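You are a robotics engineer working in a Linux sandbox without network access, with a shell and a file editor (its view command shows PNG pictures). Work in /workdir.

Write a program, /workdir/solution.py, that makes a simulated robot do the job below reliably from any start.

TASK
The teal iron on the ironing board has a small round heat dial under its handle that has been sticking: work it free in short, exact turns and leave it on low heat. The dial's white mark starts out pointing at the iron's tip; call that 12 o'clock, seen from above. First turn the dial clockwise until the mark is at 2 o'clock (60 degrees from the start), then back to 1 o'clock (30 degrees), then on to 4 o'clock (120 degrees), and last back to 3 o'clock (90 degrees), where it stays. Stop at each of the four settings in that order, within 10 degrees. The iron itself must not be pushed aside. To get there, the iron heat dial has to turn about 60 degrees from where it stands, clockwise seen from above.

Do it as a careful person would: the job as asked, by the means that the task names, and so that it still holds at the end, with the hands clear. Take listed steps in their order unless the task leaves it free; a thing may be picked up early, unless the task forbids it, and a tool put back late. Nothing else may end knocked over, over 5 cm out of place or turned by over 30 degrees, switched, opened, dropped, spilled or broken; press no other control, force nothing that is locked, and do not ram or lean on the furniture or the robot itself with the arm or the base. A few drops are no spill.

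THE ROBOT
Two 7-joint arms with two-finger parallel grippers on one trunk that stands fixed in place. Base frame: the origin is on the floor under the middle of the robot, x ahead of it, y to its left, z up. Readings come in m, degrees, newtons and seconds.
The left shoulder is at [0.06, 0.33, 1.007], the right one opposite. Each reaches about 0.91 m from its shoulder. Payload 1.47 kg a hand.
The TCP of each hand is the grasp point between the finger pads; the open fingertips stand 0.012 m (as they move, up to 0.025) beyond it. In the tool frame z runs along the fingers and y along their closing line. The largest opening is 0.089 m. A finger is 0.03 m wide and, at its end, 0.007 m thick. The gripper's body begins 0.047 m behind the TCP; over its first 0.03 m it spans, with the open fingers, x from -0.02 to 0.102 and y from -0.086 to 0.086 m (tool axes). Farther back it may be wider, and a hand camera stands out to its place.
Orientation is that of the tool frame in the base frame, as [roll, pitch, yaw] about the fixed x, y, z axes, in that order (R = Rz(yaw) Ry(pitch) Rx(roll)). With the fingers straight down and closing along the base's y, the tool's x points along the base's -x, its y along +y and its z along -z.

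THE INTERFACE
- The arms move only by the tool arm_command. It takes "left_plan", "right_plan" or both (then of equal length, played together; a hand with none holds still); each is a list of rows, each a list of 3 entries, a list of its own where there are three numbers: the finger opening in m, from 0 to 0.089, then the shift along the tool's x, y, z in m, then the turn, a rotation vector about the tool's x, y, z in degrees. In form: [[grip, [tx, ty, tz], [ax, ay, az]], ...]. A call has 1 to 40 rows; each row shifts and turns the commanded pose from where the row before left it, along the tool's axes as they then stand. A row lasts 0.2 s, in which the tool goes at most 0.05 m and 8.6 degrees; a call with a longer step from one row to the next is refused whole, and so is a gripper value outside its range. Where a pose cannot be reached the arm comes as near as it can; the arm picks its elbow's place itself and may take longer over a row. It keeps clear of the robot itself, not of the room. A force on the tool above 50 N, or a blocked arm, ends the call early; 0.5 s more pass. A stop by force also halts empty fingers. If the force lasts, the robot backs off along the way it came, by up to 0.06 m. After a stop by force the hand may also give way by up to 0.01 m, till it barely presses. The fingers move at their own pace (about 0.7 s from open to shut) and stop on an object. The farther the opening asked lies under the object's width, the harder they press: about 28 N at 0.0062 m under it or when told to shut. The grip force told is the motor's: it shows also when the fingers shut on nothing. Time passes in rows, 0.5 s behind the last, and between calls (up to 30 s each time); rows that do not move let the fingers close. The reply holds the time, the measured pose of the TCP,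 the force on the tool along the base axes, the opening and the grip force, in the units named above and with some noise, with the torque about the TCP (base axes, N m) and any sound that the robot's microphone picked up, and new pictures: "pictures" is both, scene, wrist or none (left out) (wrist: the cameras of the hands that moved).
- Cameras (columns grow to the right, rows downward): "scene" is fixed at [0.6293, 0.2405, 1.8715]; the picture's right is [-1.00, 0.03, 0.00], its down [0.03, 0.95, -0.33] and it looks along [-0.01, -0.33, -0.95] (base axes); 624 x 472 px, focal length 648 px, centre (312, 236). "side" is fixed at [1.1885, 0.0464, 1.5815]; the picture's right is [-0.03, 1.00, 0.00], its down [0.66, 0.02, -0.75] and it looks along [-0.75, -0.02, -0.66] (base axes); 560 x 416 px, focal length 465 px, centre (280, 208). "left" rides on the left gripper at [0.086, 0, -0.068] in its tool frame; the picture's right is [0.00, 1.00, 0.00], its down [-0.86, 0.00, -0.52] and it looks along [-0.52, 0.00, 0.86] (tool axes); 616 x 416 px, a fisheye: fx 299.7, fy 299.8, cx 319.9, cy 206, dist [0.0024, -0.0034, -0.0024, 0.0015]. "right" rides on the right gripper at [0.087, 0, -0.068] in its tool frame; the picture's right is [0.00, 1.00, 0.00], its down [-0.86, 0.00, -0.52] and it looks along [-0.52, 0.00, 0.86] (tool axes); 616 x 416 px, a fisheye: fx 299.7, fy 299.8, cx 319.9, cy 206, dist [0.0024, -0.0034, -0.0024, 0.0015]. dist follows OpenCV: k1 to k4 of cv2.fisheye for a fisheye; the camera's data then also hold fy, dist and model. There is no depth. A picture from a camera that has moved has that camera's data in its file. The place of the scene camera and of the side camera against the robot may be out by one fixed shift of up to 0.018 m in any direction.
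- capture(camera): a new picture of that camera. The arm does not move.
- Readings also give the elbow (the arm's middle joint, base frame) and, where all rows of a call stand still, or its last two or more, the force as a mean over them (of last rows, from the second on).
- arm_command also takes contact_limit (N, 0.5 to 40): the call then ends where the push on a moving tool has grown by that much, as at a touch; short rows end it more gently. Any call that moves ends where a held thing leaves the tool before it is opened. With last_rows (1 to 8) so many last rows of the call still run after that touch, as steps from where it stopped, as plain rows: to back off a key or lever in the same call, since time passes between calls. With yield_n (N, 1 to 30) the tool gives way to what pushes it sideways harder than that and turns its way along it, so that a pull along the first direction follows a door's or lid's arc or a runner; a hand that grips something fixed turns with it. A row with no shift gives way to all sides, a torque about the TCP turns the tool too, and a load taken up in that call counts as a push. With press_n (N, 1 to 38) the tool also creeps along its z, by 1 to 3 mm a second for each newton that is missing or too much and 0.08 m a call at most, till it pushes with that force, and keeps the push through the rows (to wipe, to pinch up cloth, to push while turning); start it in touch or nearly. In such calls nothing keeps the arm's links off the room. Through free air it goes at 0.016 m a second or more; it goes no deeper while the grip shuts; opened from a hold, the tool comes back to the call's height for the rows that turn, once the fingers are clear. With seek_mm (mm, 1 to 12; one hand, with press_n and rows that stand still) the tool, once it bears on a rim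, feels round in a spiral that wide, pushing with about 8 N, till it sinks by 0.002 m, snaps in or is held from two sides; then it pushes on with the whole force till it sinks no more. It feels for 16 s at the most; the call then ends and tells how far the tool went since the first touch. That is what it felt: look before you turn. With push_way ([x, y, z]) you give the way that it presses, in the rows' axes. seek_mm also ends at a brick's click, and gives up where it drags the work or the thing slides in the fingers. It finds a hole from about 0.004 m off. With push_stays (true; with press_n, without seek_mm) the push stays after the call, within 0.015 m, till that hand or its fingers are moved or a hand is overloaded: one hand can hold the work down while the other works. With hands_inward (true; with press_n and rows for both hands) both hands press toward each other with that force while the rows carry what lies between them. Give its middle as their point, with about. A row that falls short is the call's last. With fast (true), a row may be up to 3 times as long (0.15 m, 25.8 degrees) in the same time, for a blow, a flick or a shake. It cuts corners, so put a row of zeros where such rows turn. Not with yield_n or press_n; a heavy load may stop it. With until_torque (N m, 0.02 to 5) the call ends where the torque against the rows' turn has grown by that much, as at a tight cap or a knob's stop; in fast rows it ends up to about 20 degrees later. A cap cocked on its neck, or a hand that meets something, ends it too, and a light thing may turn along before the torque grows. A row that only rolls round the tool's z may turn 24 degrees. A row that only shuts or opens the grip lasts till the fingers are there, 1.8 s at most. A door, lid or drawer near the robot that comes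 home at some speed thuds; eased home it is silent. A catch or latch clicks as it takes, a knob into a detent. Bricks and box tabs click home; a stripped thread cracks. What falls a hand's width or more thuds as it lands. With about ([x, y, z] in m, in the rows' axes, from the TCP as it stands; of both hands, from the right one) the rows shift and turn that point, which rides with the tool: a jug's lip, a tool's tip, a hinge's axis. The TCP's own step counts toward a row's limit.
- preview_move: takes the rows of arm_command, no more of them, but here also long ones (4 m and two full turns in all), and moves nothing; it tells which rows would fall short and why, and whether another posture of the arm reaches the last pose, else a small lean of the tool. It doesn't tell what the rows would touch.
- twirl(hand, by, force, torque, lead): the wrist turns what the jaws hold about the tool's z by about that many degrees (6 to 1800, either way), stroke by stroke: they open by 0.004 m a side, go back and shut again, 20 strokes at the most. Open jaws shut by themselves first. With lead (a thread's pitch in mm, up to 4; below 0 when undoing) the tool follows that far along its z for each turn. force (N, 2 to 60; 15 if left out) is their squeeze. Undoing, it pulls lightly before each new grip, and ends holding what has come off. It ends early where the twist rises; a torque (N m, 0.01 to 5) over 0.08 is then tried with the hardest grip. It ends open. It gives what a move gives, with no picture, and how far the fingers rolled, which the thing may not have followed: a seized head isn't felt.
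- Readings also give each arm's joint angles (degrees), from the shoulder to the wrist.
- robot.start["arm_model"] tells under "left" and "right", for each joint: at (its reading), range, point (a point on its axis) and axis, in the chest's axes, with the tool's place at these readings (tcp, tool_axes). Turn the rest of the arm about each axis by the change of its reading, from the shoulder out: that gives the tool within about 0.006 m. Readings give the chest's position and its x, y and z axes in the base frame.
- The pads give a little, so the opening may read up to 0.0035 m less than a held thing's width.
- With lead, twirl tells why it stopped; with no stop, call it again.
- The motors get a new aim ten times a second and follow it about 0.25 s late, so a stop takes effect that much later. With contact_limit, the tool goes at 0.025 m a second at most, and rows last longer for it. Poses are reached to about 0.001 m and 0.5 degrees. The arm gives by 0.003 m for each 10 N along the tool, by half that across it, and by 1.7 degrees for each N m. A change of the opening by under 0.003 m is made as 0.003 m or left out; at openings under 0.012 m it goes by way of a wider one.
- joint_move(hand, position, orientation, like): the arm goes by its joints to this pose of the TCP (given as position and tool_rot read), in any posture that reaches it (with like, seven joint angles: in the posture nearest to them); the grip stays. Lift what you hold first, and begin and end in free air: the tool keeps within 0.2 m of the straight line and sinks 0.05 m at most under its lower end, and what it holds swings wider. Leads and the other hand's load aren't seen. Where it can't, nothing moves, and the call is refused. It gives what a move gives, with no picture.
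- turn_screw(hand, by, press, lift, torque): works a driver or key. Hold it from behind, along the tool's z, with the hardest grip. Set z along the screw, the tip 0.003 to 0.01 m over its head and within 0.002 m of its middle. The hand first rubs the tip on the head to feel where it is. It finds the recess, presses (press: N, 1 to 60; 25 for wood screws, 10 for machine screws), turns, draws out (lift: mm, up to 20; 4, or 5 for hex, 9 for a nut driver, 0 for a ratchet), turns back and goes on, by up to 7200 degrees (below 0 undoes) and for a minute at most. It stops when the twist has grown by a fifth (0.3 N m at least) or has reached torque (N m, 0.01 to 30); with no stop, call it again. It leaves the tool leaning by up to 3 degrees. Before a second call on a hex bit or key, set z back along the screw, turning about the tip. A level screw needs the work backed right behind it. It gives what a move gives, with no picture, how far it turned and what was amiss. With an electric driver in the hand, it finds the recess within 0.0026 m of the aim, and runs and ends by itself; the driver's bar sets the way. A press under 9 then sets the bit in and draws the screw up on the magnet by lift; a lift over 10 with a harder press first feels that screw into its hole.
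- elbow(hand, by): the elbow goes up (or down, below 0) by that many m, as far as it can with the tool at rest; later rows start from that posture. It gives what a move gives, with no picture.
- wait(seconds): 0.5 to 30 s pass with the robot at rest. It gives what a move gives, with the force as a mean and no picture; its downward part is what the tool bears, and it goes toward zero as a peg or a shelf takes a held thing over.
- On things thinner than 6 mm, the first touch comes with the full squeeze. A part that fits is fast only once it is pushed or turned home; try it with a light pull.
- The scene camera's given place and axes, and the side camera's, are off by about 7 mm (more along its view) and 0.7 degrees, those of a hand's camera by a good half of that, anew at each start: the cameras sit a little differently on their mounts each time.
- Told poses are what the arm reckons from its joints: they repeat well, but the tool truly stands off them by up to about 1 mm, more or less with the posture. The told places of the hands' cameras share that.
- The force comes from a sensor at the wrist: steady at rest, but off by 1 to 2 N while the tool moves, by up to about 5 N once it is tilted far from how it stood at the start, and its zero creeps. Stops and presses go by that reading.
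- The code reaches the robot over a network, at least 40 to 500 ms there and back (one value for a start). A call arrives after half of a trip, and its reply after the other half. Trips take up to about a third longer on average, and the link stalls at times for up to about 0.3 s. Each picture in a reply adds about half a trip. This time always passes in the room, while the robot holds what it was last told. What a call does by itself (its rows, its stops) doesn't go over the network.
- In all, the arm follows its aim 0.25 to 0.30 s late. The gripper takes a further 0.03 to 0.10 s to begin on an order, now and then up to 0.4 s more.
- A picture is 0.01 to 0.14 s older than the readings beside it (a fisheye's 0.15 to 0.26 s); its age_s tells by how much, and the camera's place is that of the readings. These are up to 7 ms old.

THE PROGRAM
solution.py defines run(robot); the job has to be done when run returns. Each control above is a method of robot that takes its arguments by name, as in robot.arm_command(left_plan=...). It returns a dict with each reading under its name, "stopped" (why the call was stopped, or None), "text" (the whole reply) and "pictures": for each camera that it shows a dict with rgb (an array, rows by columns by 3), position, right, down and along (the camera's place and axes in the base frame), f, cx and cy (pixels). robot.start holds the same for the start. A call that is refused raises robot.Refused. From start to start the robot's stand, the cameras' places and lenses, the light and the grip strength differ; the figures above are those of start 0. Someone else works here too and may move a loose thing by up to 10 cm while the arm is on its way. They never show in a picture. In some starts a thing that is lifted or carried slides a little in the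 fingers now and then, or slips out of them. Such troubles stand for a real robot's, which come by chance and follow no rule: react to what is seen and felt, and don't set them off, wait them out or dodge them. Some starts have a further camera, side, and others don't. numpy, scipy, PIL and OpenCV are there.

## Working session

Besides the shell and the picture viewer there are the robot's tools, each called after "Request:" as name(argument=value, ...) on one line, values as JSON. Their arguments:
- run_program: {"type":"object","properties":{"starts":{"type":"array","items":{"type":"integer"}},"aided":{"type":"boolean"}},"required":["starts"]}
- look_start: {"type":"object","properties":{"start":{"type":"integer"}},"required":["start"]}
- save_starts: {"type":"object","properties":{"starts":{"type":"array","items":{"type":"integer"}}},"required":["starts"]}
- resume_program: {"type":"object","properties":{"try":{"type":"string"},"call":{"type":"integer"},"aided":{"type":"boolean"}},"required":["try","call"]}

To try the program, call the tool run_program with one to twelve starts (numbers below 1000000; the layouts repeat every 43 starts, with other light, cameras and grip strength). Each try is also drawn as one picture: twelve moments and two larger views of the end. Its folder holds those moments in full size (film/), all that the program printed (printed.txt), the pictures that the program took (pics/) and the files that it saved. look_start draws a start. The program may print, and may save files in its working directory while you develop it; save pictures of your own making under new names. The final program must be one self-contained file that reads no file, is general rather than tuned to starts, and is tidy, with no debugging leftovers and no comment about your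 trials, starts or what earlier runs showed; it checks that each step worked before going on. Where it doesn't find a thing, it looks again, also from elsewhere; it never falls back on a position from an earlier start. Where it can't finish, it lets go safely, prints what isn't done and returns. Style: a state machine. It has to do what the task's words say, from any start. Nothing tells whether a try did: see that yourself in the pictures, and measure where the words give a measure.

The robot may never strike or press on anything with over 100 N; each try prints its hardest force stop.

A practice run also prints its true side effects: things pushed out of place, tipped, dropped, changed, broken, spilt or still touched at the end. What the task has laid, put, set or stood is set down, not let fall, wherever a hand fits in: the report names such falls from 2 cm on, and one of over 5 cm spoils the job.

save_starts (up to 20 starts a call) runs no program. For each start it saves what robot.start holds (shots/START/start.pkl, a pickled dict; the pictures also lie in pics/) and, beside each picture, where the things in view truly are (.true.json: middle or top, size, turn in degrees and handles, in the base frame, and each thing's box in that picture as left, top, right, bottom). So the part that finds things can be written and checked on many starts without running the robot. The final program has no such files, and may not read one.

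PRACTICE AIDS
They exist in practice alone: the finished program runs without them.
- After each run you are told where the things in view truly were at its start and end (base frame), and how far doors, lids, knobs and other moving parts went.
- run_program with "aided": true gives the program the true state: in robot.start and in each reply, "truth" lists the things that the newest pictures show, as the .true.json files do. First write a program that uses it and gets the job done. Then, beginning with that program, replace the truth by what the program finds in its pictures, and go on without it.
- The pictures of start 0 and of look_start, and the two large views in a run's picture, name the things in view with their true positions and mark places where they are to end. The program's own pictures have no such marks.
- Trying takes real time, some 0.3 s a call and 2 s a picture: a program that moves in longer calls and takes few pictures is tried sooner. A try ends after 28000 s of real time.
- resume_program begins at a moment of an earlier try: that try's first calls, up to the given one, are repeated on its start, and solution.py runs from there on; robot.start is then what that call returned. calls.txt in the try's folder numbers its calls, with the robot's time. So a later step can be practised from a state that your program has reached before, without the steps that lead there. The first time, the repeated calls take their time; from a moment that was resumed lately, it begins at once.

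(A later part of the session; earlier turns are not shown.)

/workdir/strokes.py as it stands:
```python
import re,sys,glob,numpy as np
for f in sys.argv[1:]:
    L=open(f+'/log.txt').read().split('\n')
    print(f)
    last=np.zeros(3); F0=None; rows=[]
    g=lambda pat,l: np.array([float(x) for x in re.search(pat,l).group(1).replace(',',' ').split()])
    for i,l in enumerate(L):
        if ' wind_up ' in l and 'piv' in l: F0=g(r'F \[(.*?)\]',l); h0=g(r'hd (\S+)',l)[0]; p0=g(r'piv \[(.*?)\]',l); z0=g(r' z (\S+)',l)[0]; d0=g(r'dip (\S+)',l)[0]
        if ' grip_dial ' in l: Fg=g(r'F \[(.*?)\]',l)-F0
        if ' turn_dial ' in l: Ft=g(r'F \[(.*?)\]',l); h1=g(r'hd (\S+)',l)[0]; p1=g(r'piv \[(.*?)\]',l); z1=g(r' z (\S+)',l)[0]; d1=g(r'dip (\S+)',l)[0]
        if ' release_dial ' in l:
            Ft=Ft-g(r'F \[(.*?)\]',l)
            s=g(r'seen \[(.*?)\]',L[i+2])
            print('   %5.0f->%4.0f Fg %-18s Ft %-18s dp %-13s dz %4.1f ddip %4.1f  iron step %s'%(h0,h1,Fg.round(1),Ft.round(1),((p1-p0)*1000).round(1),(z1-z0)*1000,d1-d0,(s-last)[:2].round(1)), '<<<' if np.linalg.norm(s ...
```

Request:
run_program(starts=[102,114,121,101,105,108,111,117,119,122,123,124], aided=true)

```text
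start 102: the program ran to its end; ended at 186 s after 76 calls; force stops 0; side effects: none; picture: runs/012_start102/film.png
truly, at the start (base frame, m): iron heat dial middle [0.758, 0.112, 0.939], turned to 0.0 degrees (shut 0.0, open 270.0); iron middle [0.748, 0.101, 0.936], turned 45.0 degrees
truly, at the end (base frame, m): iron heat dial middle [0.757, 0.11, 0.939], turned to 89.6 degrees (shut 0.0, open 270.0); iron middle [0.746, 0.1, 0.936], turned 45.0 degrees; ironing board middle [0.354, 0.495, 0.439], turned 135.0 degrees; linen cloth middle [0.297, 0.553, 0.88], its own corners [[0.321, 0.316, 0.88], [0.524, 0.515, 0.88], [0.273, 0.778, 0.88], [0.071, 0.579, 0.88]], 100% lying open
truly, parts that move: iron heat dial turns from 0 (shut) to 270 (open) degrees: 0 at the start, 0 to 118 on the way, 89.6 at the end
Stopped on 60 degrees: the mark reads 58.9.
Stopped on 30 degrees: the mark reads 28.5.
Stopped on 120 degrees: the mark reads 118.9.
Stopped on 90 degrees: the mark reads 90.4.
Done: the mark reads 90.5 degrees, and the iron is in its place.
true pauses [0.0, 14.9, 44.7, 58.0, 28.2, 45.5, 74.4, 103.7, 118.0, 89.6] | felt -0.0 | steps [0.4 0.2 0.8 0.5 0.7 1.3 0.3 0.2 0.3 0.9] | min support 0.81 1.0

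start 114: the program ran to its end; ended at 170 s after 76 calls; force stops 0; side effects: none; picture: runs/012_start114/film.png
truly, at the start (base frame, m): iron heat dial middle [0.758, 0.112, 0.939], turned to 0.0 degrees (shut 0.0, open 270.0); iron middle [0.748, 0.101, 0.936], turned 45.0 degrees
truly, at the end (base frame, m): iron heat dial middle [0.758, 0.111, 0.939], turned to 89.4 degrees (shut 0.0, open 270.0); iron middle [0.748, 0.1, 0.936], turned 45.0 degrees; ironing board middle [0.354, 0.495, 0.439], turned 135.0 degrees; linen cloth middle [0.297, 0.553, 0.88], its own corners [[0.321, 0.316, 0.88], [0.524, 0.515, 0.88], [0.273, 0.778, 0.88], [0.071, 0.579, 0.88]], 100% lying open
truly, parts that move: iron heat dial turns from 0 (shut) to 270 (open) degrees: 0 at the start, 0 to 117.6 on the way, 89.4 at the end
Stopped on 60 degrees: the mark reads 59.7.
Stopped on 30 degrees: the mark reads 28.5.
Stopped on 120 degrees: the mark reads 117.6.
Stopped on 90 degrees: the mark reads 89.0.
Done: the mark reads 90.3 degrees, and the iron is in its place.
true pauses [0.0, 15.2, 44.8, 59.1, 28.4, 45.4, 74.8, 103.5, 117.6, 89.4] | felt -0.6 | steps [0.3 0.2 0.3 0.3 0.4 0.5 0.3 0.1 0.3 0.4] | min support 0.88 1.0

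start 121: the program ran to its end; ended at 213 s after 101 calls; force stops 0; side effects: none; picture: runs/012_start121/film.png
truly, at the start (base frame, m): iron heat dial middle [0.758, 0.112, 0.939], turned to 0.0 degrees (shut 0.0, open 270.0); iron middle [0.748, 0.101, 0.936], turned 45.0 degrees; linen cloth middle [0.297, 0.553, 0.88], its own corners [[0.321, 0.316, 0.88], [0.524, 0.515, 0.88], [0.273, 0.778, 0.88], [0.071, 0.579, 0.88]], 100% lying open
truly, at the end (base frame, m): iron heat dial middle [0.751, 0.104, 0.94], turned to 89.8 degrees (shut 0.0, open 270.0); iron middle [0.74, 0.094, 0.936], turned 44.0 degrees; ironing board middle [0.354, 0.495, 0.439], turned 135.0 degrees; linen cloth middle [0.297, 0.553, 0.88], its own corners [[0.321, 0.316, 0.88], [0.524, 0.515, 0.88], [0.273, 0.778, 0.88], [0.071, 0.579, 0.88]], 100% lying open
truly, parts that move: iron heat dial turns from 0 (shut) to 270 (open) degrees: 0 at the start, 0 to 118.4 on the way, 89.8 at the end
Stopped on 60 degrees: the mark reads 59.8.
Stopped on 30 degrees: the mark reads 29.3.
Stopped on 120 degrees: the mark reads 118.8.
read_dial: the iron is shifting
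Stopped on 90 degrees: the mark reads 92.6.
The dial is set, but the iron has moved by 11 mm and 0 degrees.
true pauses [0.0, 14.9, 44.9, 59.6, 29.3, 45.3, 74.1, 102.9, 118.3, 89.8, 89.8] | felt -0.5 | steps [0.2 0.3 0.4 0.3 0.4 4.9 2.3 0.6 0.6 0.6 0.2] | min support 0.79 1.0

start 101: the program ran to its end; ended at 154 s after 76 calls; force stops 0; side effects: none; picture: runs/012_start101/film.png
truly, at the start (base frame, m): iron heat dial middle [0.829, 0.041, 0.939], turned to 0.0 degrees (shut 0.0, open 270.0); iron middle [0.818, 0.03, 0.936], turned 45.0 degrees
truly, at the end (base frame, m): iron heat dial middle [0.829, 0.04, 0.939], turned to 90.1 degrees (shut 0.0, open 270.0); iron middle [0.818, 0.03, 0.936], turned 45.0 degrees; ironing board middle [0.425, 0.424, 0.439], turned 135.0 degrees; linen cloth middle [0.367, 0.482, 0.88], its own corners [[0.392, 0.245, 0.88], [0.594, 0.444, 0.88], [0.344, 0.707, 0.88], [0.142, 0.509, 0.88]], 100% lying open
truly, parts that move: iron heat dial turns from 0 (shut) to 270 (open) degrees: 0 at the start, 0 to 116.9 on the way, 90.1 at the end
Stopped on 60 degrees: the mark reads 59.6.
Stopped on 30 degrees: the mark reads 29.2.
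Stopped on 120 degrees: the mark reads 118.9.
Stopped on 90 degrees: the mark reads 91.3.
Done: the mark reads 91.4 degrees, and the iron is in its place.
true pauses [0.0, 14.7, 44.7, 58.3, 28.7, 44.6, 74.2, 102.3, 116.9, 90.1] | felt 0.6 | steps [0.2 0.2 0.1 0.2 0.3 0.3 0.1 0.5 0.2 0.5] | min support 0.81 1.0

start 105: the program ran to its end; ended at 163 s after 76 calls; force stops 0; side effects: none; picture: runs/012_start105/film.png
truly, at the start (base frame, m): iron heat dial middle [0.758, 0.112, 0.939], turned to 0.0 degrees (shut 0.0, open 270.0); iron middle [0.748, 0.101, 0.936], turned 45.0 degrees
truly, at the end (base frame, m): iron heat dial middle [0.757, 0.11, 0.939], turned to 89.5 degrees (shut 0.0, open 270.0); iron middle [0.747, 0.1, 0.936], turned 45.0 degrees; ironing board middle [0.354, 0.495, 0.439], turned 135.0 degrees; linen cloth middle [0.297, 0.553, 0.88], its own corners [[0.321, 0.316, 0.88], [0.524, 0.515, 0.88], [0.273, 0.778, 0.88], [0.071, 0.579, 0.88]], 100% lying open
truly, parts that move: iron heat dial turns from 0 (shut) to 270 (open) degrees: 0 at the start, 0 to 117.6 on the way, 89.5 at the end
Stopped on 60 degrees: the mark reads 59.4.
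Stopped on 30 degrees: the mark reads 29.6.
Stopped on 120 degrees: the mark reads 118.7.
Stopped on 90 degrees: the mark reads 90.1.
Done: the mark reads 90.9 degrees, and the iron is in its place.
true pauses [0.0, 15.3, 45.4, 59.0, 29.5, 45.2, 74.8, 104.1, 117.6, 89.5] | felt 0.4 | steps [0.2 0.2 0.4 0.2 0.3 0.8 0.5 0.2 0.3 0.6] | min support 0.85 1.0

start 108: the program ran to its end; ended at 147 s after 76 calls; force stops 0; side effects: none; picture: runs/012_start108/film.png
truly, at the start (base frame, m): iron heat dial middle [0.758, 0.112, 0.939], turned to 0.0 degrees (shut 0.0, open 270.0); iron middle [0.748, 0.101, 0.936], turned 45.0 degrees
truly, at the end (base frame, m): iron heat dial middle [0.756, 0.11, 0.939], turned to 90.2 degrees (shut 0.0, open 270.0); iron middle [0.746, 0.1, 0.936], turned 45.0 degrees; ironing board middle [0.354, 0.495, 0.439], turned 135.0 degrees; linen cloth middle [0.297, 0.553, 0.88], its own corners [[0.321, 0.316, 0.88], [0.524, 0.515, 0.88], [0.273, 0.778, 0.88], [0.071, 0.579, 0.88]], 100% lying open
truly, parts that move: iron heat dial turns from 0 (shut) to 270 (open) degrees: 0 at the start, 0 to 119.8 on the way, 90.2 at the end
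Stopped on 60 degrees: the mark reads 58.7.
Stopped on 30 degrees: the mark reads 29.4.
Stopped on 120 degrees: the mark reads 119.5.
Stopped on 90 degrees: the mark reads 90.4.
Done: the mark reads 91.3 degrees, and the iron is in its place.
true pauses [0.0, 15.1, 44.9, 58.2, 29.2, 45.5, 75.6, 104.0, 119.0, 90.2] | felt -0.0 | steps [0.5 0.2 0.3 0.5 0.5 0.9 0.2 0.1 0.3 0.7] | min support 0.85 1.0

start 111: the program ran to its end; ended at 160 s after 76 calls; force stops 0; side effects: none; picture: runs/012_start111/film.png
truly, at the start (base frame, m): iron heat dial middle [0.758, 0.112, 0.939], turned to 0.0 degrees (shut 0.0, open 270.0); iron middle [0.748, 0.101, 0.936], turned 45.0 degrees
truly, at the end (base frame, m): iron heat dial middle [0.754, 0.108, 0.94], turned to 89.6 degrees (shut 0.0, open 270.0); iron middle [0.744, 0.098, 0.936], turned 45.0 degrees; ironing board middle [0.354, 0.495, 0.439], turned 135.0 degrees; linen cloth middle [0.297, 0.553, 0.88], its own corners [[0.321, 0.316, 0.88], [0.524, 0.515, 0.88], [0.273, 0.778, 0.88], [0.071, 0.579, 0.88]], 100% lying open
truly, parts that move: iron heat dial turns from 0 (shut) to 270 (open) degrees: 0 at the start, 0 to 116.7 on the way, 89.6 at the end
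Stopped on 60 degrees: the mark reads 60.4.
Stopped on 30 degrees: the mark reads 28.9.
Stopped on 120 degrees: the mark reads 118.3.
Stopped on 90 degrees: the mark reads 90.9.
Done: the mark reads 90.8 degrees, and the iron is in its place.
true pauses [0.0, 14.8, 45.4, 59.6, 28.5, 45.3, 74.5, 103.1, 116.6, 89.6] | felt -0.0 | steps [0.3 0.1 0.4 0.6 0.6 0.6 1.5 0.5 0.7 0.2] | min support 0.79 1.0

start 117: the program ran to its end; ended at 170 s after 76 calls; force stops 0; side effects: none; picture: runs/012_start117/film.png
truly, at the start (base frame, m): iron heat dial middle [0.758, 0.112, 0.939], turned to 0.0 degrees (shut 0.0, open 270.0); iron middle [0.748, 0.101, 0.936], turned 45.0 degrees
truly, at the end (base frame, m): iron heat dial middle [0.758, 0.111, 0.939], turned to 90.1 degrees (shut 0.0, open 270.0); iron middle [0.748, 0.1, 0.936], turned 45.0 degrees; ironing board middle [0.354, 0.495, 0.439], turned 135.0 degrees; linen cloth middle [0.297, 0.553, 0.88], its own corners [[0.321, 0.316, 0.88], [0.524, 0.515, 0.88], [0.273, 0.778, 0.88], [0.071, 0.579, 0.88]], 100% lying open
truly, parts that move: iron heat dial turns from 0 (shut) to 270 (open) degrees: 0 at the start, 0 to 118.9 on the way, 90.1 at the end
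Stopped on 60 degrees: the mark reads 59.5.
Stopped on 30 degrees: the mark reads 29.3.
Stopped on 120 degrees: the mark reads 118.1.
Stopped on 90 degrees: the mark reads 89.2.
Done: the mark reads 91.9 degrees, and the iron is in its place.
true pauses [0.0, 14.5, 45.6, 59.5, 29.7, 45.9, 75.7, 105.3, 118.9, 90.1] | felt -0.9 | steps [0.3 0.4 0.6 0.3 0.1 0.7 0.3 0.1 0.2 0.5] | min support 0.73 1.0

start 119: the program ran to its end; ended at 149 s after 76 calls; force stops 0; side effects: none; picture: runs/012_start119/film.png
truly, at the start (base frame, m): iron heat dial middle [0.758, 0.112, 0.939], turned to 0.0 degrees (shut 0.0, open 270.0); iron middle [0.748, 0.101, 0.936], turned 45.0 degrees
truly, at the end (base frame, m): iron heat dial middle [0.758, 0.11, 0.939], turned to 89.7 degrees (shut 0.0, open 270.0); iron middle [0.747, 0.1, 0.936], turned 45.0 degrees; ironing board middle [0.354, 0.495, 0.439], turned 135.0 degrees; linen cloth middle [0.297, 0.553, 0.88], its own corners [[0.321, 0.316, 0.88], [0.524, 0.515, 0.88], [0.273, 0.778, 0.88], [0.071, 0.579, 0.88]], 100% lying open
truly, parts that move: iron heat dial turns from 0 (shut) to 270 (open) degrees: 0 at the start, 0 to 118.3 on the way, 89.7 at the end
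Stopped on 60 degrees: the mark reads 59.4.
Stopped on 30 degrees: the mark reads 29.3.
Stopped on 120 degrees: the mark reads 118.3.
Stopped on 90 degrees: the mark reads 89.5.
Done: the mark reads 90.7 degrees, and the iron is in its place.
true pauses [0.0, 14.9, 45.9, 58.9, 29.3, 45.6, 74.6, 103.3, 118.3, 89.7] | felt -0.7 | steps [0.4 0.5 0.1 0.2 0.1 0.5 0.3 0.1 0.4 0.1] | min support 0.75 1.0

start 122: the program ran to its end; ended at 154 s after 76 calls; force stops 0; side effects: none; picture: runs/012_start122/film.png
truly, at the start (base frame, m): iron heat dial middle [0.793, 0.076, 0.939], turned to 0.0 degrees (shut 0.0, open 270.0); iron middle [0.783, 0.066, 0.936], turned 45.0 degrees
truly, at the end (base frame, m): iron heat dial middle [0.794, 0.075, 0.939], turned to 89.4 degrees (shut 0.0, open 270.0); iron middle [0.784, 0.065, 0.936], turned 45.0 degrees; ironing board middle [0.389, 0.459, 0.439], turned 135.0 degrees; linen cloth middle [0.332, 0.517, 0.88], its own corners [[0.357, 0.281, 0.88], [0.559, 0.48, 0.88], [0.308, 0.743, 0.88], [0.106, 0.544, 0.88]], 100% lying open
truly, parts that move: iron heat dial turns from 0 (shut) to 270 (open) degrees: 0 at the start, 0 to 117.5 on the way, 89.4 at the end
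Stopped on 60 degrees: the mark reads 59.3.
Stopped on 30 degrees: the mark reads 28.9.
Stopped on 120 degrees: the mark reads 117.2.
Stopped on 90 degrees: the mark reads 88.7.
Done: the mark reads 90.3 degrees, and the iron is in its place.
true pauses [0.0, 14.8, 45.3, 58.5, 28.9, 45.7, 74.6, 103.2, 117.5, 89.4] | felt -0.9 | steps [0.1 0.2 0.3 0.4 0.1 0.6 0.5 0.1 0.2 0.7] | min support 0.77 1.0

start 123: the program ran to its end; ended at 163 s after 76 calls; force stops 0; side effects: none; picture: runs/012_start123/film.png
truly, at the start (base frame, m): iron heat dial middle [0.758, 0.112, 0.939], turned to 0.0 degrees (shut 0.0, open 270.0); iron middle [0.748, 0.101, 0.936], turned 45.0 degrees
truly, at the end (base frame, m): iron heat dial middle [0.759, 0.111, 0.939], turned to 90.0 degrees (shut 0.0, open 270.0); iron middle [0.748, 0.1, 0.936], turned 45.0 degrees; ironing board middle [0.354, 0.495, 0.439], turned 135.0 degrees; linen cloth middle [0.297, 0.553, 0.88], its own corners [[0.321, 0.316, 0.88], [0.524, 0.515, 0.88], [0.273, 0.778, 0.88], [0.071, 0.579, 0.88]], 100% lying open
truly, parts that move: iron heat dial turns from 0 (shut) to 270 (open) degrees: 0 at the start, 0 to 116.7 on the way, 90 at the end
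Stopped on 60 degrees: the mark reads 60.2.
Stopped on 30 degrees: the mark reads 27.5.
Stopped on 120 degrees: the mark reads 117.7.
Stopped on 90 degrees: the mark reads 90.6.
Done: the mark reads 91.7 degrees, and the iron is in its place.
true pauses [0.0, 14.9, 44.6, 59.4, 27.5, 45.3, 74.2, 102.9, 116.7, 90.0] | felt 0.2 | steps [0.1 0.1 0.2 0.1 0.5 0.3 0.3 0.3 0.4 0.7] | min support 0.85 1.0

start 124: the program ran to its end; ended at 179 s after 76 calls; force stops 0; side effects: none; picture: runs/012_start124/film.png
truly, at the start (base frame, m): iron heat dial middle [0.793, 0.076, 0.939], turned to 0.0 degrees (shut 0.0, open 270.0); iron middle [0.783, 0.066, 0.936], turned 45.0 degrees
truly, at the end (base frame, m): iron heat dial middle [0.793, 0.075, 0.939], turned to 89.8 degrees (shut 0.0, open 270.0); iron middle [0.783, 0.065, 0.936], turned 45.0 degrees; ironing board middle [0.389, 0.459, 0.439], turned 135.0 degrees; linen cloth middle [0.332, 0.517, 0.88], its own corners [[0.357, 0.281, 0.88], [0.559, 0.48, 0.88], [0.308, 0.743, 0.88], [0.106, 0.544, 0.88]], 100% lying open
truly, parts that move: iron heat dial turns from 0 (shut) to 270 (open) degrees: 0 at the start, 0 to 116.4 on the way, 89.8 at the end
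Stopped on 60 degrees: the mark reads 59.3.
Stopped on 30 degrees: the mark reads 28.6.
Stopped on 120 degrees: the mark reads 118.0.
Stopped on 90 degrees: the mark reads 90.9.
Done: the mark reads 91.6 degrees, and the iron is in its place.
true pauses [0.0, 14.7, 45.3, 58.5, 28.5, 45.4, 74.7, 102.8, 116.4, 89.8] | felt 0.4 | steps [0.5 0.2 0.5 0.3 0.4 1.1 0.  0.3 0.2 0.7] | min support 0.85 1.0
```

```bash
cd /workdir && python3 strokes.py runs/012_start{121,111,102,108,124}; sed -n '22,80p' runs/012_start121/log.txt | cut -c1-190
```

```text
runs/012_start121
     -44-> -59 Fg [ 0.2  0.  -0.3]   Ft [ 0.2  0.1 -2.9]   dp [-0.2  0. ]   dz -0.4 ddip  0.4  iron step [-0.3  0.1] 
     -34-> -64 Fg [ 0.1  0.  -0.5]   Ft [ 0.4 -3.   1.3]   dp [-0.1  0.6]   dz -0.2 ddip  0.1  iron step [-0.3 -0.3] 
     -42-> -56 Fg [ 0.2 -2.3 -0.2]   Ft [ 0.1 -3.5 -1.4]   dp [0.6 0.7]     dz  0.0 ddip  0.1  iron step [-0.1 -0.3] 
     -64-> -34 Fg [ 0.4 -2.8  1.1]   Ft [ 0.  -1.7  2.4]   dp [0.9 0.6]     dz  0.2 ddip  0.0  iron step [-0.3 -0.3] 
     -44-> -60 Fg [ 0.1 -2.5 -0.5]   Ft [-0.1  4.1 -2. ]   dp [-1.9 -2.8]   dz  0.3 ddip  0.0  iron step [-2.9 -4. ] <<<
     -37-> -66 Fg [-0.1 -1.8  1.7]   Ft [ 0.4 -0.6  0.1]   dp [-0.7  0.2]   dz  0.7 ddip  0.6  iron step [-1.7 -1.5] <<<
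     -37-> -66 Fg [ 0.  -2.5 -0.6]   Ft [ 1.  -0.9 -2.8]   dp [0.6 1.4]     dz  0.0 ddip  0.4  iron step [-0.2 -0.6] 
     -44-> -59 Fg [ 0.5 -0.4 -2.4]   Ft [ 0.2 -1.8 -1.5]   dp [0.6 0.4]     dz -0.1 ddip  0.3  iron step [-0.4 -0.5] 
     -66-> -37 Fg [ 0.2 -0.2 -0.3]   Ft [ 0.1 -2.6 -0.2]   dp [0.4 0.6]     dz  0.2 ddip -0.6  iron step [-0.6 -0.2] 
runs/012_start111
     -43-> -58 Fg [-0.1  0.1 -0.1]   Ft [ 0.2  0.  -0.2]   dp [-0.4 -0.1]   dz -0.1 ddip -0.1  iron step [ 0.  -0.1] 
     -36-> -65 Fg [ 0.  -0.2 -0.2]   Ft [-0.3 -3.9 -0.1]   dp [-0.4 -0.2]   dz -0.1 ddip  0.1  iron step [-0.2 -0.4] 
     -43-> -57 Fg [ 0.6 -2.2  0.8]   Ft [ 2.4 -3.4  0. ]   dp [0.5 1.1]     dz  0.1 ddip  0.1  iron step [-0.6 -0.2] 
     -65-> -35 Fg [ 0.3 -2.7  0.4]   Ft [ 0.6 -2.6  1.8]   dp [0.4 0.4]     dz  0.1 ddip -0.3  iron step [-0.5 -0.2] 
     -42-> -58 Fg [ 0.3 -1.9 -2. ]   Ft [ 2.1 -0.3 -3.6]   dp [1.  1.2]     dz  0.2 ddip  0.3  iron step [-0.6 -0.2] 
     -36-> -65 Fg [ 0.  -1.8  0.7]   Ft [ 3.6  0.8 -0.8]   dp [-0.1 -0.5]   dz  0.0 ddip -0.1  iron step [-0.8 -1.3] <<<
     -35-> -65 Fg [ 0.6  2.1 -0.9]   Ft [0.3 1.  2.2]      dp [-0.4 -1.1]   dz -0.1 ddip  0.3  iron step [-0.3 -0.4] 
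     -42-> -58 Fg [-0.3  1.8  1.4]   Ft [-0.3  1.9  2.1]   dp [-0.8 -1.3]   dz  0.2 ddip -0.1  iron step [-0.6 -0.4] 
     -64-> -36 Fg [ 0.  -0.2 -0.2]   Ft [ 3.1  0.4 -0.6]   dp [ 0.  -0.1]   dz  0.3 ddip -0.2  iron step [ 0.1 -0.2] 
runs/012_start102
     -44-> -58 Fg [0.1 0.1 0.2]      Ft [ 0.9 -0.9  0. ]   dp [-0.3  0.4]   dz -0.6 ddip -0.3  iron step [-0.1  0.1] 
     -36-> -66 Fg [ 0.  -0.1  0.2]   Ft [-1.4  2.5 -1.6]   dp [0.2 0.8]     dz -0.6 ddip  0.7  iron step [-0.8 -0. ] 
     -44-> -58 Fg [ 0.3  0.4 -0.1]   Ft [ 0.4 -0.9  0.3]   dp [-0.1  0.3]   dz -0.1 ddip  0.4  iron step [ 0.3 -0.3] 
     -65-> -36 Fg [-0.1  0.1 -0.1]   Ft [ 2.2 -2.3  2.1]   dp [ 0.2 -0.6]   dz  0.9 ddip -0.2  iron step [ 0.6 -0.4] 
     -43-> -59 Fg [ 0.  -2.5 -0.3]   Ft [ 0.6 -2.4 -0.9]   dp [0.2 0.8]     dz -0.6 ddip  0.3  iron step [-1.2 -0.2] <<<
     -37-> -65 Fg [ 0.3 -1.9 -0.3]   Ft [ 2.3 -1.2 -3.4]   dp [0.2 1.6]     dz -0.5 ddip  0.4  iron step [-0.3  0.1] 
     -36-> -66 Fg [-0.1  0.5 -0.4]   Ft [ 0.9  2.4 -2.2]   dp [0.1 0.5]     dz -1.1 ddip  0.2  iron step [-0.1 -0.1] 
     -43-> -58 Fg [-0.1  0.3  0.2]   Ft [ 0.3 -0.9  0.2]   dp [0.  0.2]     dz -0.4 ddip  0.0  iron step [0.3 0.1] 
     -65-> -36 Fg [0.2 0.1 0.4]      Ft [ 1.2 -1.   3.1]   dp [-0.4 -0.8]   dz  0.7 ddip -0.2  iron step [ 0.4 -0.8] 
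runs/012_start108
     -43-> -58 Fg [ 0.2  0.1 -0.2]   Ft [ 0.2 -0.2  0. ]   dp [0.  0.4]     dz  0.0 ddip  0.0  iron step [-0.1  0.2] 
     -36-> -66 Fg [ 0.2  0.  -0.1]   Ft [-0.1  2.6  0. ]   dp [0.3 0.3]     dz  0.1 ddip  0.3  iron step [-0.3 -0.2] 
     -44-> -58 Fg [ 0.1  0.2 -0. ]   Ft [ 3.2 -0.2 -0.5]   dp [ 0.  -0.1]   dz  0.1 ddip  0.1  iron step [ 0.3 -0.4] 
     -65-> -36 Fg [-0.2  0.  -0.3]   Ft [ 0.1 -2.2  1.4]   dp [-0.2  0.2]   dz -0.2 ddip -0.1  iron step [0.  0.5] 
     -43-> -59 Fg [-0.1 -2.4  1. ]   Ft [ 0.1 -2.1 -2.2]   dp [0.5 0.6]     dz  0.2 ddip  0.1  iron step [-0.5 -0.8] <<<
     -36-> -65 Fg [ 0.2 -1.8 -1.3]   Ft [ 0.2 -0.6 -3.4]   dp [1.4 1.7]     dz -0.8 ddip  0.6  iron step [-0.2 -0.1] 
     -36-> -65 Fg [-0.1 -0.2  0. ]   Ft [ 0.1 -3.1  0.4]   dp [0.1 0.3]     dz -0.1 ddip  0.0  iron step [ 0.  -0.1] 
     -43-> -58 Fg [ 0.  -2.2  0.8]   Ft [ 0.3 -3.3  0.4]   dp [0.6 0.5]     dz  0.1 ddip  0.3  iron step [-0.3 -0.2] 
     -65-> -36 Fg [ 0.  -0.8 -0.3]   Ft [ 0.1 -2.6 -1.2]   dp [0.2 0.3]     dz -0.2 ddip  0.0  iron step [-0.6 -0.1] 
runs/012_start124
     -42-> -57 Fg [-0.1  0.4 -0.2]   Ft [-0.5 -2.1  2.3]   dp [-0.6 -0.3]   dz  0.1 ddip  0.0  iron step [-0.2  0.2] 
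     -35-> -65 Fg [ 0.1 -0.2  0. ]   Ft [0.5 1.7 1.3]      dp [0.2 0.1]     dz -0.5 ddip  0.3  iron step [-0.3 -0.4] 
     -43-> -57 Fg [-0.1 -0.4  0.1]   Ft [ 0.3 -0.5  0.1]   dp [-0.3 -0.2]   dz  0.3 ddip  0.4  iron step [0.3 0.1] 
     -64-> -35 Fg [-0.2 -0.5 -0.2]   Ft [ 2.3 -0.8  2.3]   dp [-0.1 -0.4]   dz  0.2 ddip -0.1  iron step [0.3 0.2] 
     -42-> -58 Fg [-0.1 -0.5  0.3]   Ft [ 0.1  2.5 -2.8]   dp [-0.6  0.9]   dz -0.4 ddip  0.1  iron step [-0.9 -0.6] <<<
     -36-> -65 Fg [ 0.3 -0.1  0.8]   Ft [0.3 1.9 2.1]      dp [0.7 0.5]     dz  0.3 ddip  0.4  iron step [-0. -0.] 
     -36-> -65 Fg [-0.2  1.8  0.7]   Ft [ 0.9  4.5 -0.4]   dp [-0.3 -0.4]   dz -0.5 ddip -0.3  iron step [-0.  -0.3] 
     -42-> -58 Fg [0.2 1.8 0.7]      Ft [0.2 3.  1.2]      dp [-0.7 -1.7]   dz  0.0 ddip  0.4  iron step [-0.1  0.1] 
     -64-> -36 Fg [0.1 0.4 0.2]      Ft [ 0.6 -0.3  3.8]   dp [-0.4 -0.5]   dz  0.3 ddip  0.3  iron step [ 0.6 -0.3] 
      seen [ 0.4 -0.2 -0.6] sup (3, 0.88)
 19 enter        piv [0.7574 0.1105] z 0.9549 hd -48.3 dip 2.2 roll 0.1 F [0.8 1.5 0.5] M [0.31, 0.12, 0.18] 0.05 0.1 [   2   34    5  103  126   56 -148] 
 20 feel_height  piv [0.7574 0.1102] z 0.9526 hd -48.3 dip 2.2 roll 0.0 F [1.4 1.1 1.1] M [0.29, 0.08, 0.16] 0.05 0.1 [   2   34    5  103  126   56 -148] stopped in row 8 (left hand): the f
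 21 feel_height  piv [0.7583 0.1108] z 0.9546 hd -48.3 dip 2.2 roll 0.1 F [0.8 1.4 0.8] M [0.31, 0.12, 0.17] 0.05 0.0 [   2   34    5  102  126   56 -148] 
 22 read_dial    TRUTH 0.0 [0.758, 0.112, 0.939] [0.748, 0.101, 0.936] 45.0 0 est (array([0.7578, 0.1106, 0.9447]), 225.7) h 0.010059859172957507
      seen [-0.1 -0.1 -0. ] sup (3, 0.87)
 23 wind_up      piv [0.757  0.1114] z 0.955 hd -43.8 dip 1.8 roll 0.2 F [0.4 1.4 0.7] M [0.27, 0.09, 0.17] 0.05 0.0 [   3   32    5  105  133   54 -152] 
 24 grip_dial    piv [0.757  0.1115] z 0.9548 hd -43.8 dip 1.8 roll 0.2 F [0.6 1.4 0.4] M [0.28, 0.08, 0.18] 0.0405 16.4 [   3   32    5  105  133   54 -152] 
 25 turn_dial    piv [0.7568 0.1114] z 0.9546 hd -58.7 dip 2.2 roll -0.0 F [ 1.   1.5 -1.9] M [0.35, 0.04, 0.19] 0.0405 16.4 [   0   38    3   96  112   64 -140] 
 26 release_dial piv [0.7573 0.1105] z 0.9547 hd -58.7 dip 2.2 roll -0.0 F [0.8 1.4 1. ] M [0.32, 0.09, 0.19] 0.05 0.1 [   0   38    3   96  113   64 -140] 
 27 read_dial    TRUTH 14.9 [0.758, 0.111, 0.939] [0.748, 0.101, 0.936] 45.0 0 est (array([0.7576, 0.1105, 0.9447]), 224.6) h 0.010059859172957507
      seen [-0.3  0.1 -0. ] sup (3, 0.92)
 28 wind_up      piv [0.7568 0.1102] z 0.955 hd -34.5 dip 1.9 roll -0.1 F [0.5 1.2 0.5] M [0.26, 0.12, 0.16] 0.05 0.0 [   6   30    6  108  149   49 -162] 
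 29 grip_dial    piv [0.757  0.1107] z 0.9551 hd -34.4 dip 1.9 roll -0.1 F [0.6 1.2 0. ] M [0.28, 0.07, 0.18] 0.0405 16.6 [   6   30    6  108  149   49 -162] 
 30 turn_dial    piv [0.7567 0.1108] z 0.9548 hd -64.3 dip 2.0 roll 0.0 F [ 1.  -1.5  2.6] M [0.26, 0.05, 0.28] 0.0405 16.5 [  -1   41    2   92  106   68 -136] 
 31 release_dial piv [0.7563 0.1105] z 0.9546 hd -64.3 dip 2.0 roll 0.0 F [0.6 1.5 1.3] M [0.3, 0.06, 0.21] 0.0496 0.0 [  -1   41    2   92  106   68 -136] 
 32 read_dial    TRUTH 44.9 [0.758, 0.111, 0.939] [0.747, 0.101, 0.936] 45.0 0 est (array([0.7574, 0.1106, 0.9447]), 224.6) h 0.010059859172957507
      seen [-0.3 -0.3 -0. ] sup (3, 0.9)
 33 wind_up      piv [0.7557 0.1102] z 0.9548 hd -42.3 dip 1.8 roll 0.1 F [0.5 1.2 0.7] M [0.27, 0.1, 0.16] 0.0496 0.0 [   4   32    6  106  136   52 -154] 
 34 grip_dial    piv [0.7561 0.1107] z 0.9548 hd -42.1 dip 1.8 roll 0.1 F [ 0.7 -1.1  0.5] M [0.26, 0.15, 0.22] 0.0405 16.6 [   4   32    6  106  136   52 -154] 
 35 turn_dial    piv [0.7563 0.1109] z 0.9548 hd -56.2 dip 1.9 roll -0.0 F [ 0.6 -1.9 -0.3] M [0.33, 0.05, 0.26] 0.0405 16.6 [   0   37    4   98  116   62 -142] 
 36 release_dial piv [0.7558 0.1097] z 0.9547 hd -56.2 dip 1.9 roll -0.0 F [0.5 1.6 1.1] M [0.29, 0.08, 0.21] 0.05 0.1 [   0   37    4   98  116   62 -142] 
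 37 read_dial    TRUTH 59.6 [0.757, 0.111, 0.939] [0.747, 0.1, 0.936] 45.0 0 est (array([0.7571, 0.1103, 0.9447]), 224.6) h 0.010059859172957507
      seen [-0.1 -0.3 -0. ] sup (3, 0.88)
 39 wind_up      piv [0.7553 0.1091] z 0.9545 hd -64.1 dip 1.9 roll -0.0 F [0.7 1.3 1.3] M [0.31, 0.07, 0.18] 0.05 0.1 [  -1   41    3   92  107   68 -136] 
 40 grip_dial    piv [0.7562 0.11  ] z 0.9547 hd -64.3 dip 1.9 roll -0.0 F [ 1.1 -1.5  2.4] M [0.3, 0.08, 0.23] 0.0405 16.4 [  -1   41    3   92  106   68 -136] 
 41 turn_dial    piv [0.7562 0.1097] z 0.9547 hd -34.2 dip 1.9 roll -0.2 F [ 0.6 -0.7  3. ] M [0.37, -0.01, 0.18] 0.0405 16.7 [   6   30    6  108  149   48 -163] 
 42 release_dial piv [0.7552 0.1094] z 0.955 hd -34.2 dip 1.9 roll -0.2 F [0.6 1.  0.6] M [0.27, 0.13, 0.13] 0.0496 0.1 [   6   30    6  108  149   48 -163] 
 43 read_dial    TRUTH 29.3 [0.757, 0.111, 0.939] [0.746, 0.1, 0.936] 45.0 0 est (array([0.7569, 0.11  , 0.9447]), 224.6) h 0.010059859172957507
      seen [-0.3 -0.3 -0. ] sup (3, 0.94)
 45 wind_up      piv [0.7554 0.1092] z 0.9542 hd -43.6 dip 2.0 roll -0.2 F [0.6 1.2 0.7] M [0.28, 0.11, 0.17] 0.0496 0.0 [   3   32    6  105  134   53 -153] 
 46 grip_dial    piv [0.7557 0.1097] z 0.9541 hd -43.4 dip 2.1 roll -0.2 F [ 0.7 -1.3  0.2] M [0.32, 0.07, 0.18] 0.0401 16.7 [   3   32    6  105  134   53 -153] 
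 47 turn_dial    piv [0.7535 0.1064] z 0.9545 hd -59.5 dip 2.0 roll 0.3 F [ 0.5  5.5 -1.1] M [0.33, 0.17, 0.11] 0.0401 16.6 [   0   38    4   96  112   64 -139] 
 48 release_dial piv [0.7534 0.1065] z 0.9544 hd -59.5 dip 2.0 roll 0.3 F [0.6 1.4 0.9] M [0.3, 0.09, 0.17] 0.0496 0.2 [   0   38    4   96  112   64 -139] 
 49 read_dial    TRUTH 45.3 [0.754, 0.107, 0.94] [0.743, 0.096, 0.936] 44.0 0 est (array([0.7566, 0.1097, 0.9447]), 224.6) h 0.010059859172957507
      seen [-2.9 -4.  -0. ] sup (3, 0.92)
 50 wind_up      piv [0.7526 0.1045] z 0.9543 hd -37.1 dip 1.7 roll -0.1 F [0.7 1.1 0.5] M [0.28, 0.14, 0.14] 0.0496 0.1 [   5   30    7  108  145   50 -160] 
 51 grip_dial    piv [0.7527 0.1055] z 0.955 hd -36.9 dip 1.7 roll -0.1 F [ 0.6 -0.7  2.2] M [0.24, 0.12, 0.17] 0.0401 16.4 [   5   30    7  108  145   50 -160] 
 52 turn_dial    piv [0.7519 0.1047] z 0.955 hd -65.8 dip 2.3 roll 0.0 F [1.1 0.7 1.2] M [0.32, 0.06, 0.17] 0.0401 16.6 [  -1   41    3   91  105   69 -135] 
 53 release_dial piv [0.7519 0.1047] z 0.955 hd -65.8 dip 2.3 roll 0.0 F [0.7 1.3 1.1] M [0.31, 0.06, 0.17] 0.0496 0.0 [  -1   41    3   91  105   69 -135] 
 54 read_dial    TRUTH 74.1 [0.753, 0.105, 0.94] [0.742, 0.095, 0.936] 44.0 0 est (array([0.7537, 0.1057, 0.9447]), 224.6) h 0.010059859172957507
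      seen [-1.7 -1.5 -0. ] sup (3, 0.96)
 55 wind_up      piv [0.75   0.1041] z 0.9551 hd -37.0 dip 2.0 roll -0.1 F [0.8 1.  0.6] M [0.28, 0.14, 0.13] 0.0496 0.0 [   5   30    7  108  145   50 -161] 
 56 grip_dial    piv [0.7502 0.1048] z 0.9552 hd -36.8 dip 1.9 roll -0.1 F [ 0.8 -1.5 -0. ] M [0.27, 0.14, 0.17] 0.0401 16.7 [   5   30    7  108  146   49 -161] 
 57 turn_dial    piv [0.7506 0.1055] z 0.9551 hd -65.9 dip 2.4 roll 0.0 F [ 1.5  0.2 -1.8] M [0.33, 0.06, 0.19] 0.0401 16.5 [  -1   41    3   92  105   69 -135] 
 58 release_dial piv [0.7512 0.1043] z 0.9551 hd -65.9 dip 1.9 roll 0.0 F [0.5 1.1 1. ] M [0.29, 0.05, 0.15] 0.0496 0.2 [  -1   41    3   91  105   69 -136] 
 59 read_dial    TRUTH 102.9 [0.752, 0.105, 0.94] [0.742, 0.094, 0.936] 44.0 0 est (array([0.752 , 0.1043, 0.9447]), 224.6) h 0.010059859172957507
      seen [-0.2 -0.6  0. ] sup (3, 0.92)
 60 wind_up      piv [0.7505 0.1037] z 0.9551 hd -43.6 dip 1.9 roll 0.0 F [0.5 1.1 0.7] M [0.27, 0.1, 0.15] 0.0496 0.1 [   3   31    7  106  134   53 -154] 
 61 grip_dial    piv [0.7509 0.1043] z 0.9552 hd -43.4 dip 1.9 roll -0.0 F [ 1.   0.7 -1.7] M [0.28, 0.12, 0.15] 0.0401 16.7 [   3   31    7  106  134   53 -154] 
 62 turn_dial    piv [0.7511 0.1041] z 0.955 hd -59.0 dip 2.2 roll 0.0 F [ 0.9 -0.8 -0.4] M [0.36, 0.1, 0.21] 0.0401 17.0 [   0   37    4   97  112   63 -140] 
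 63 release_dial piv [0.7504 0.1028] z 0.955 hd -59.0 dip 2.2 roll 0.0 F [0.7 1.  1.1] M [0.31, 0.08, 0.14] 0.0496 0.0 [   0   37    4   98  112   63 -140] 
 64 read_dial    TRUTH 118.3 [0.752, 0.104, 0.94] [0.741, 0.094, 0.936] 44.0 0 est (array([0.7518, 0.1037, 0.9447]), 224.6) h 0.010059859172957507
      seen [-0.4 -0.5  0. ] sup (3, 0.94)
 66 wind_up      piv [0.7501 0.1028] z 0.9547 hd -65.7 dip 2.3 roll 0.1 F [0.6 1.3 1.2] M [0.3, 0.06, 0.18] 0.05 0.0 [  -1   41    4   92  105   68 -136] 
 67 grip_dial    piv [0.7505 0.1033] z 0.9551 hd -65.6 dip 1.9 roll 0.1 F [0.8 1.1 0.9] M [0.31, 0.09, 0.19] 0.0401 16.4 [  -1   41    4   92  105   68 -136] 
 68 turn_dial    piv [0.7505 0.1034] z 0.9549 hd -36.9 dip 1.7 roll -0.0 F [ 0.6 -1.4  0.5] M [0.24, 0.14, 0.19] 0.0401 16.3 [   5   30    7  108  146   50 -161] 
 69 release_dial piv [0.75   0.1019] z 0.9549 hd -36.9 dip 1.7 roll -0.0 F [0.5 1.2 0.7] M [0.26, 0.1, 0.16] 0.0496 0.1 [   5   30    7  108  146   50 -161] 
 70 read_dial    TRUTH 89.8 [0.751, 0.104, 0.94] [0.74, 0.094, 0.936] 44.0 0 est (array([0.7514, 0.1031, 0.9447]), 224.6) h 0.010059859172957507
```

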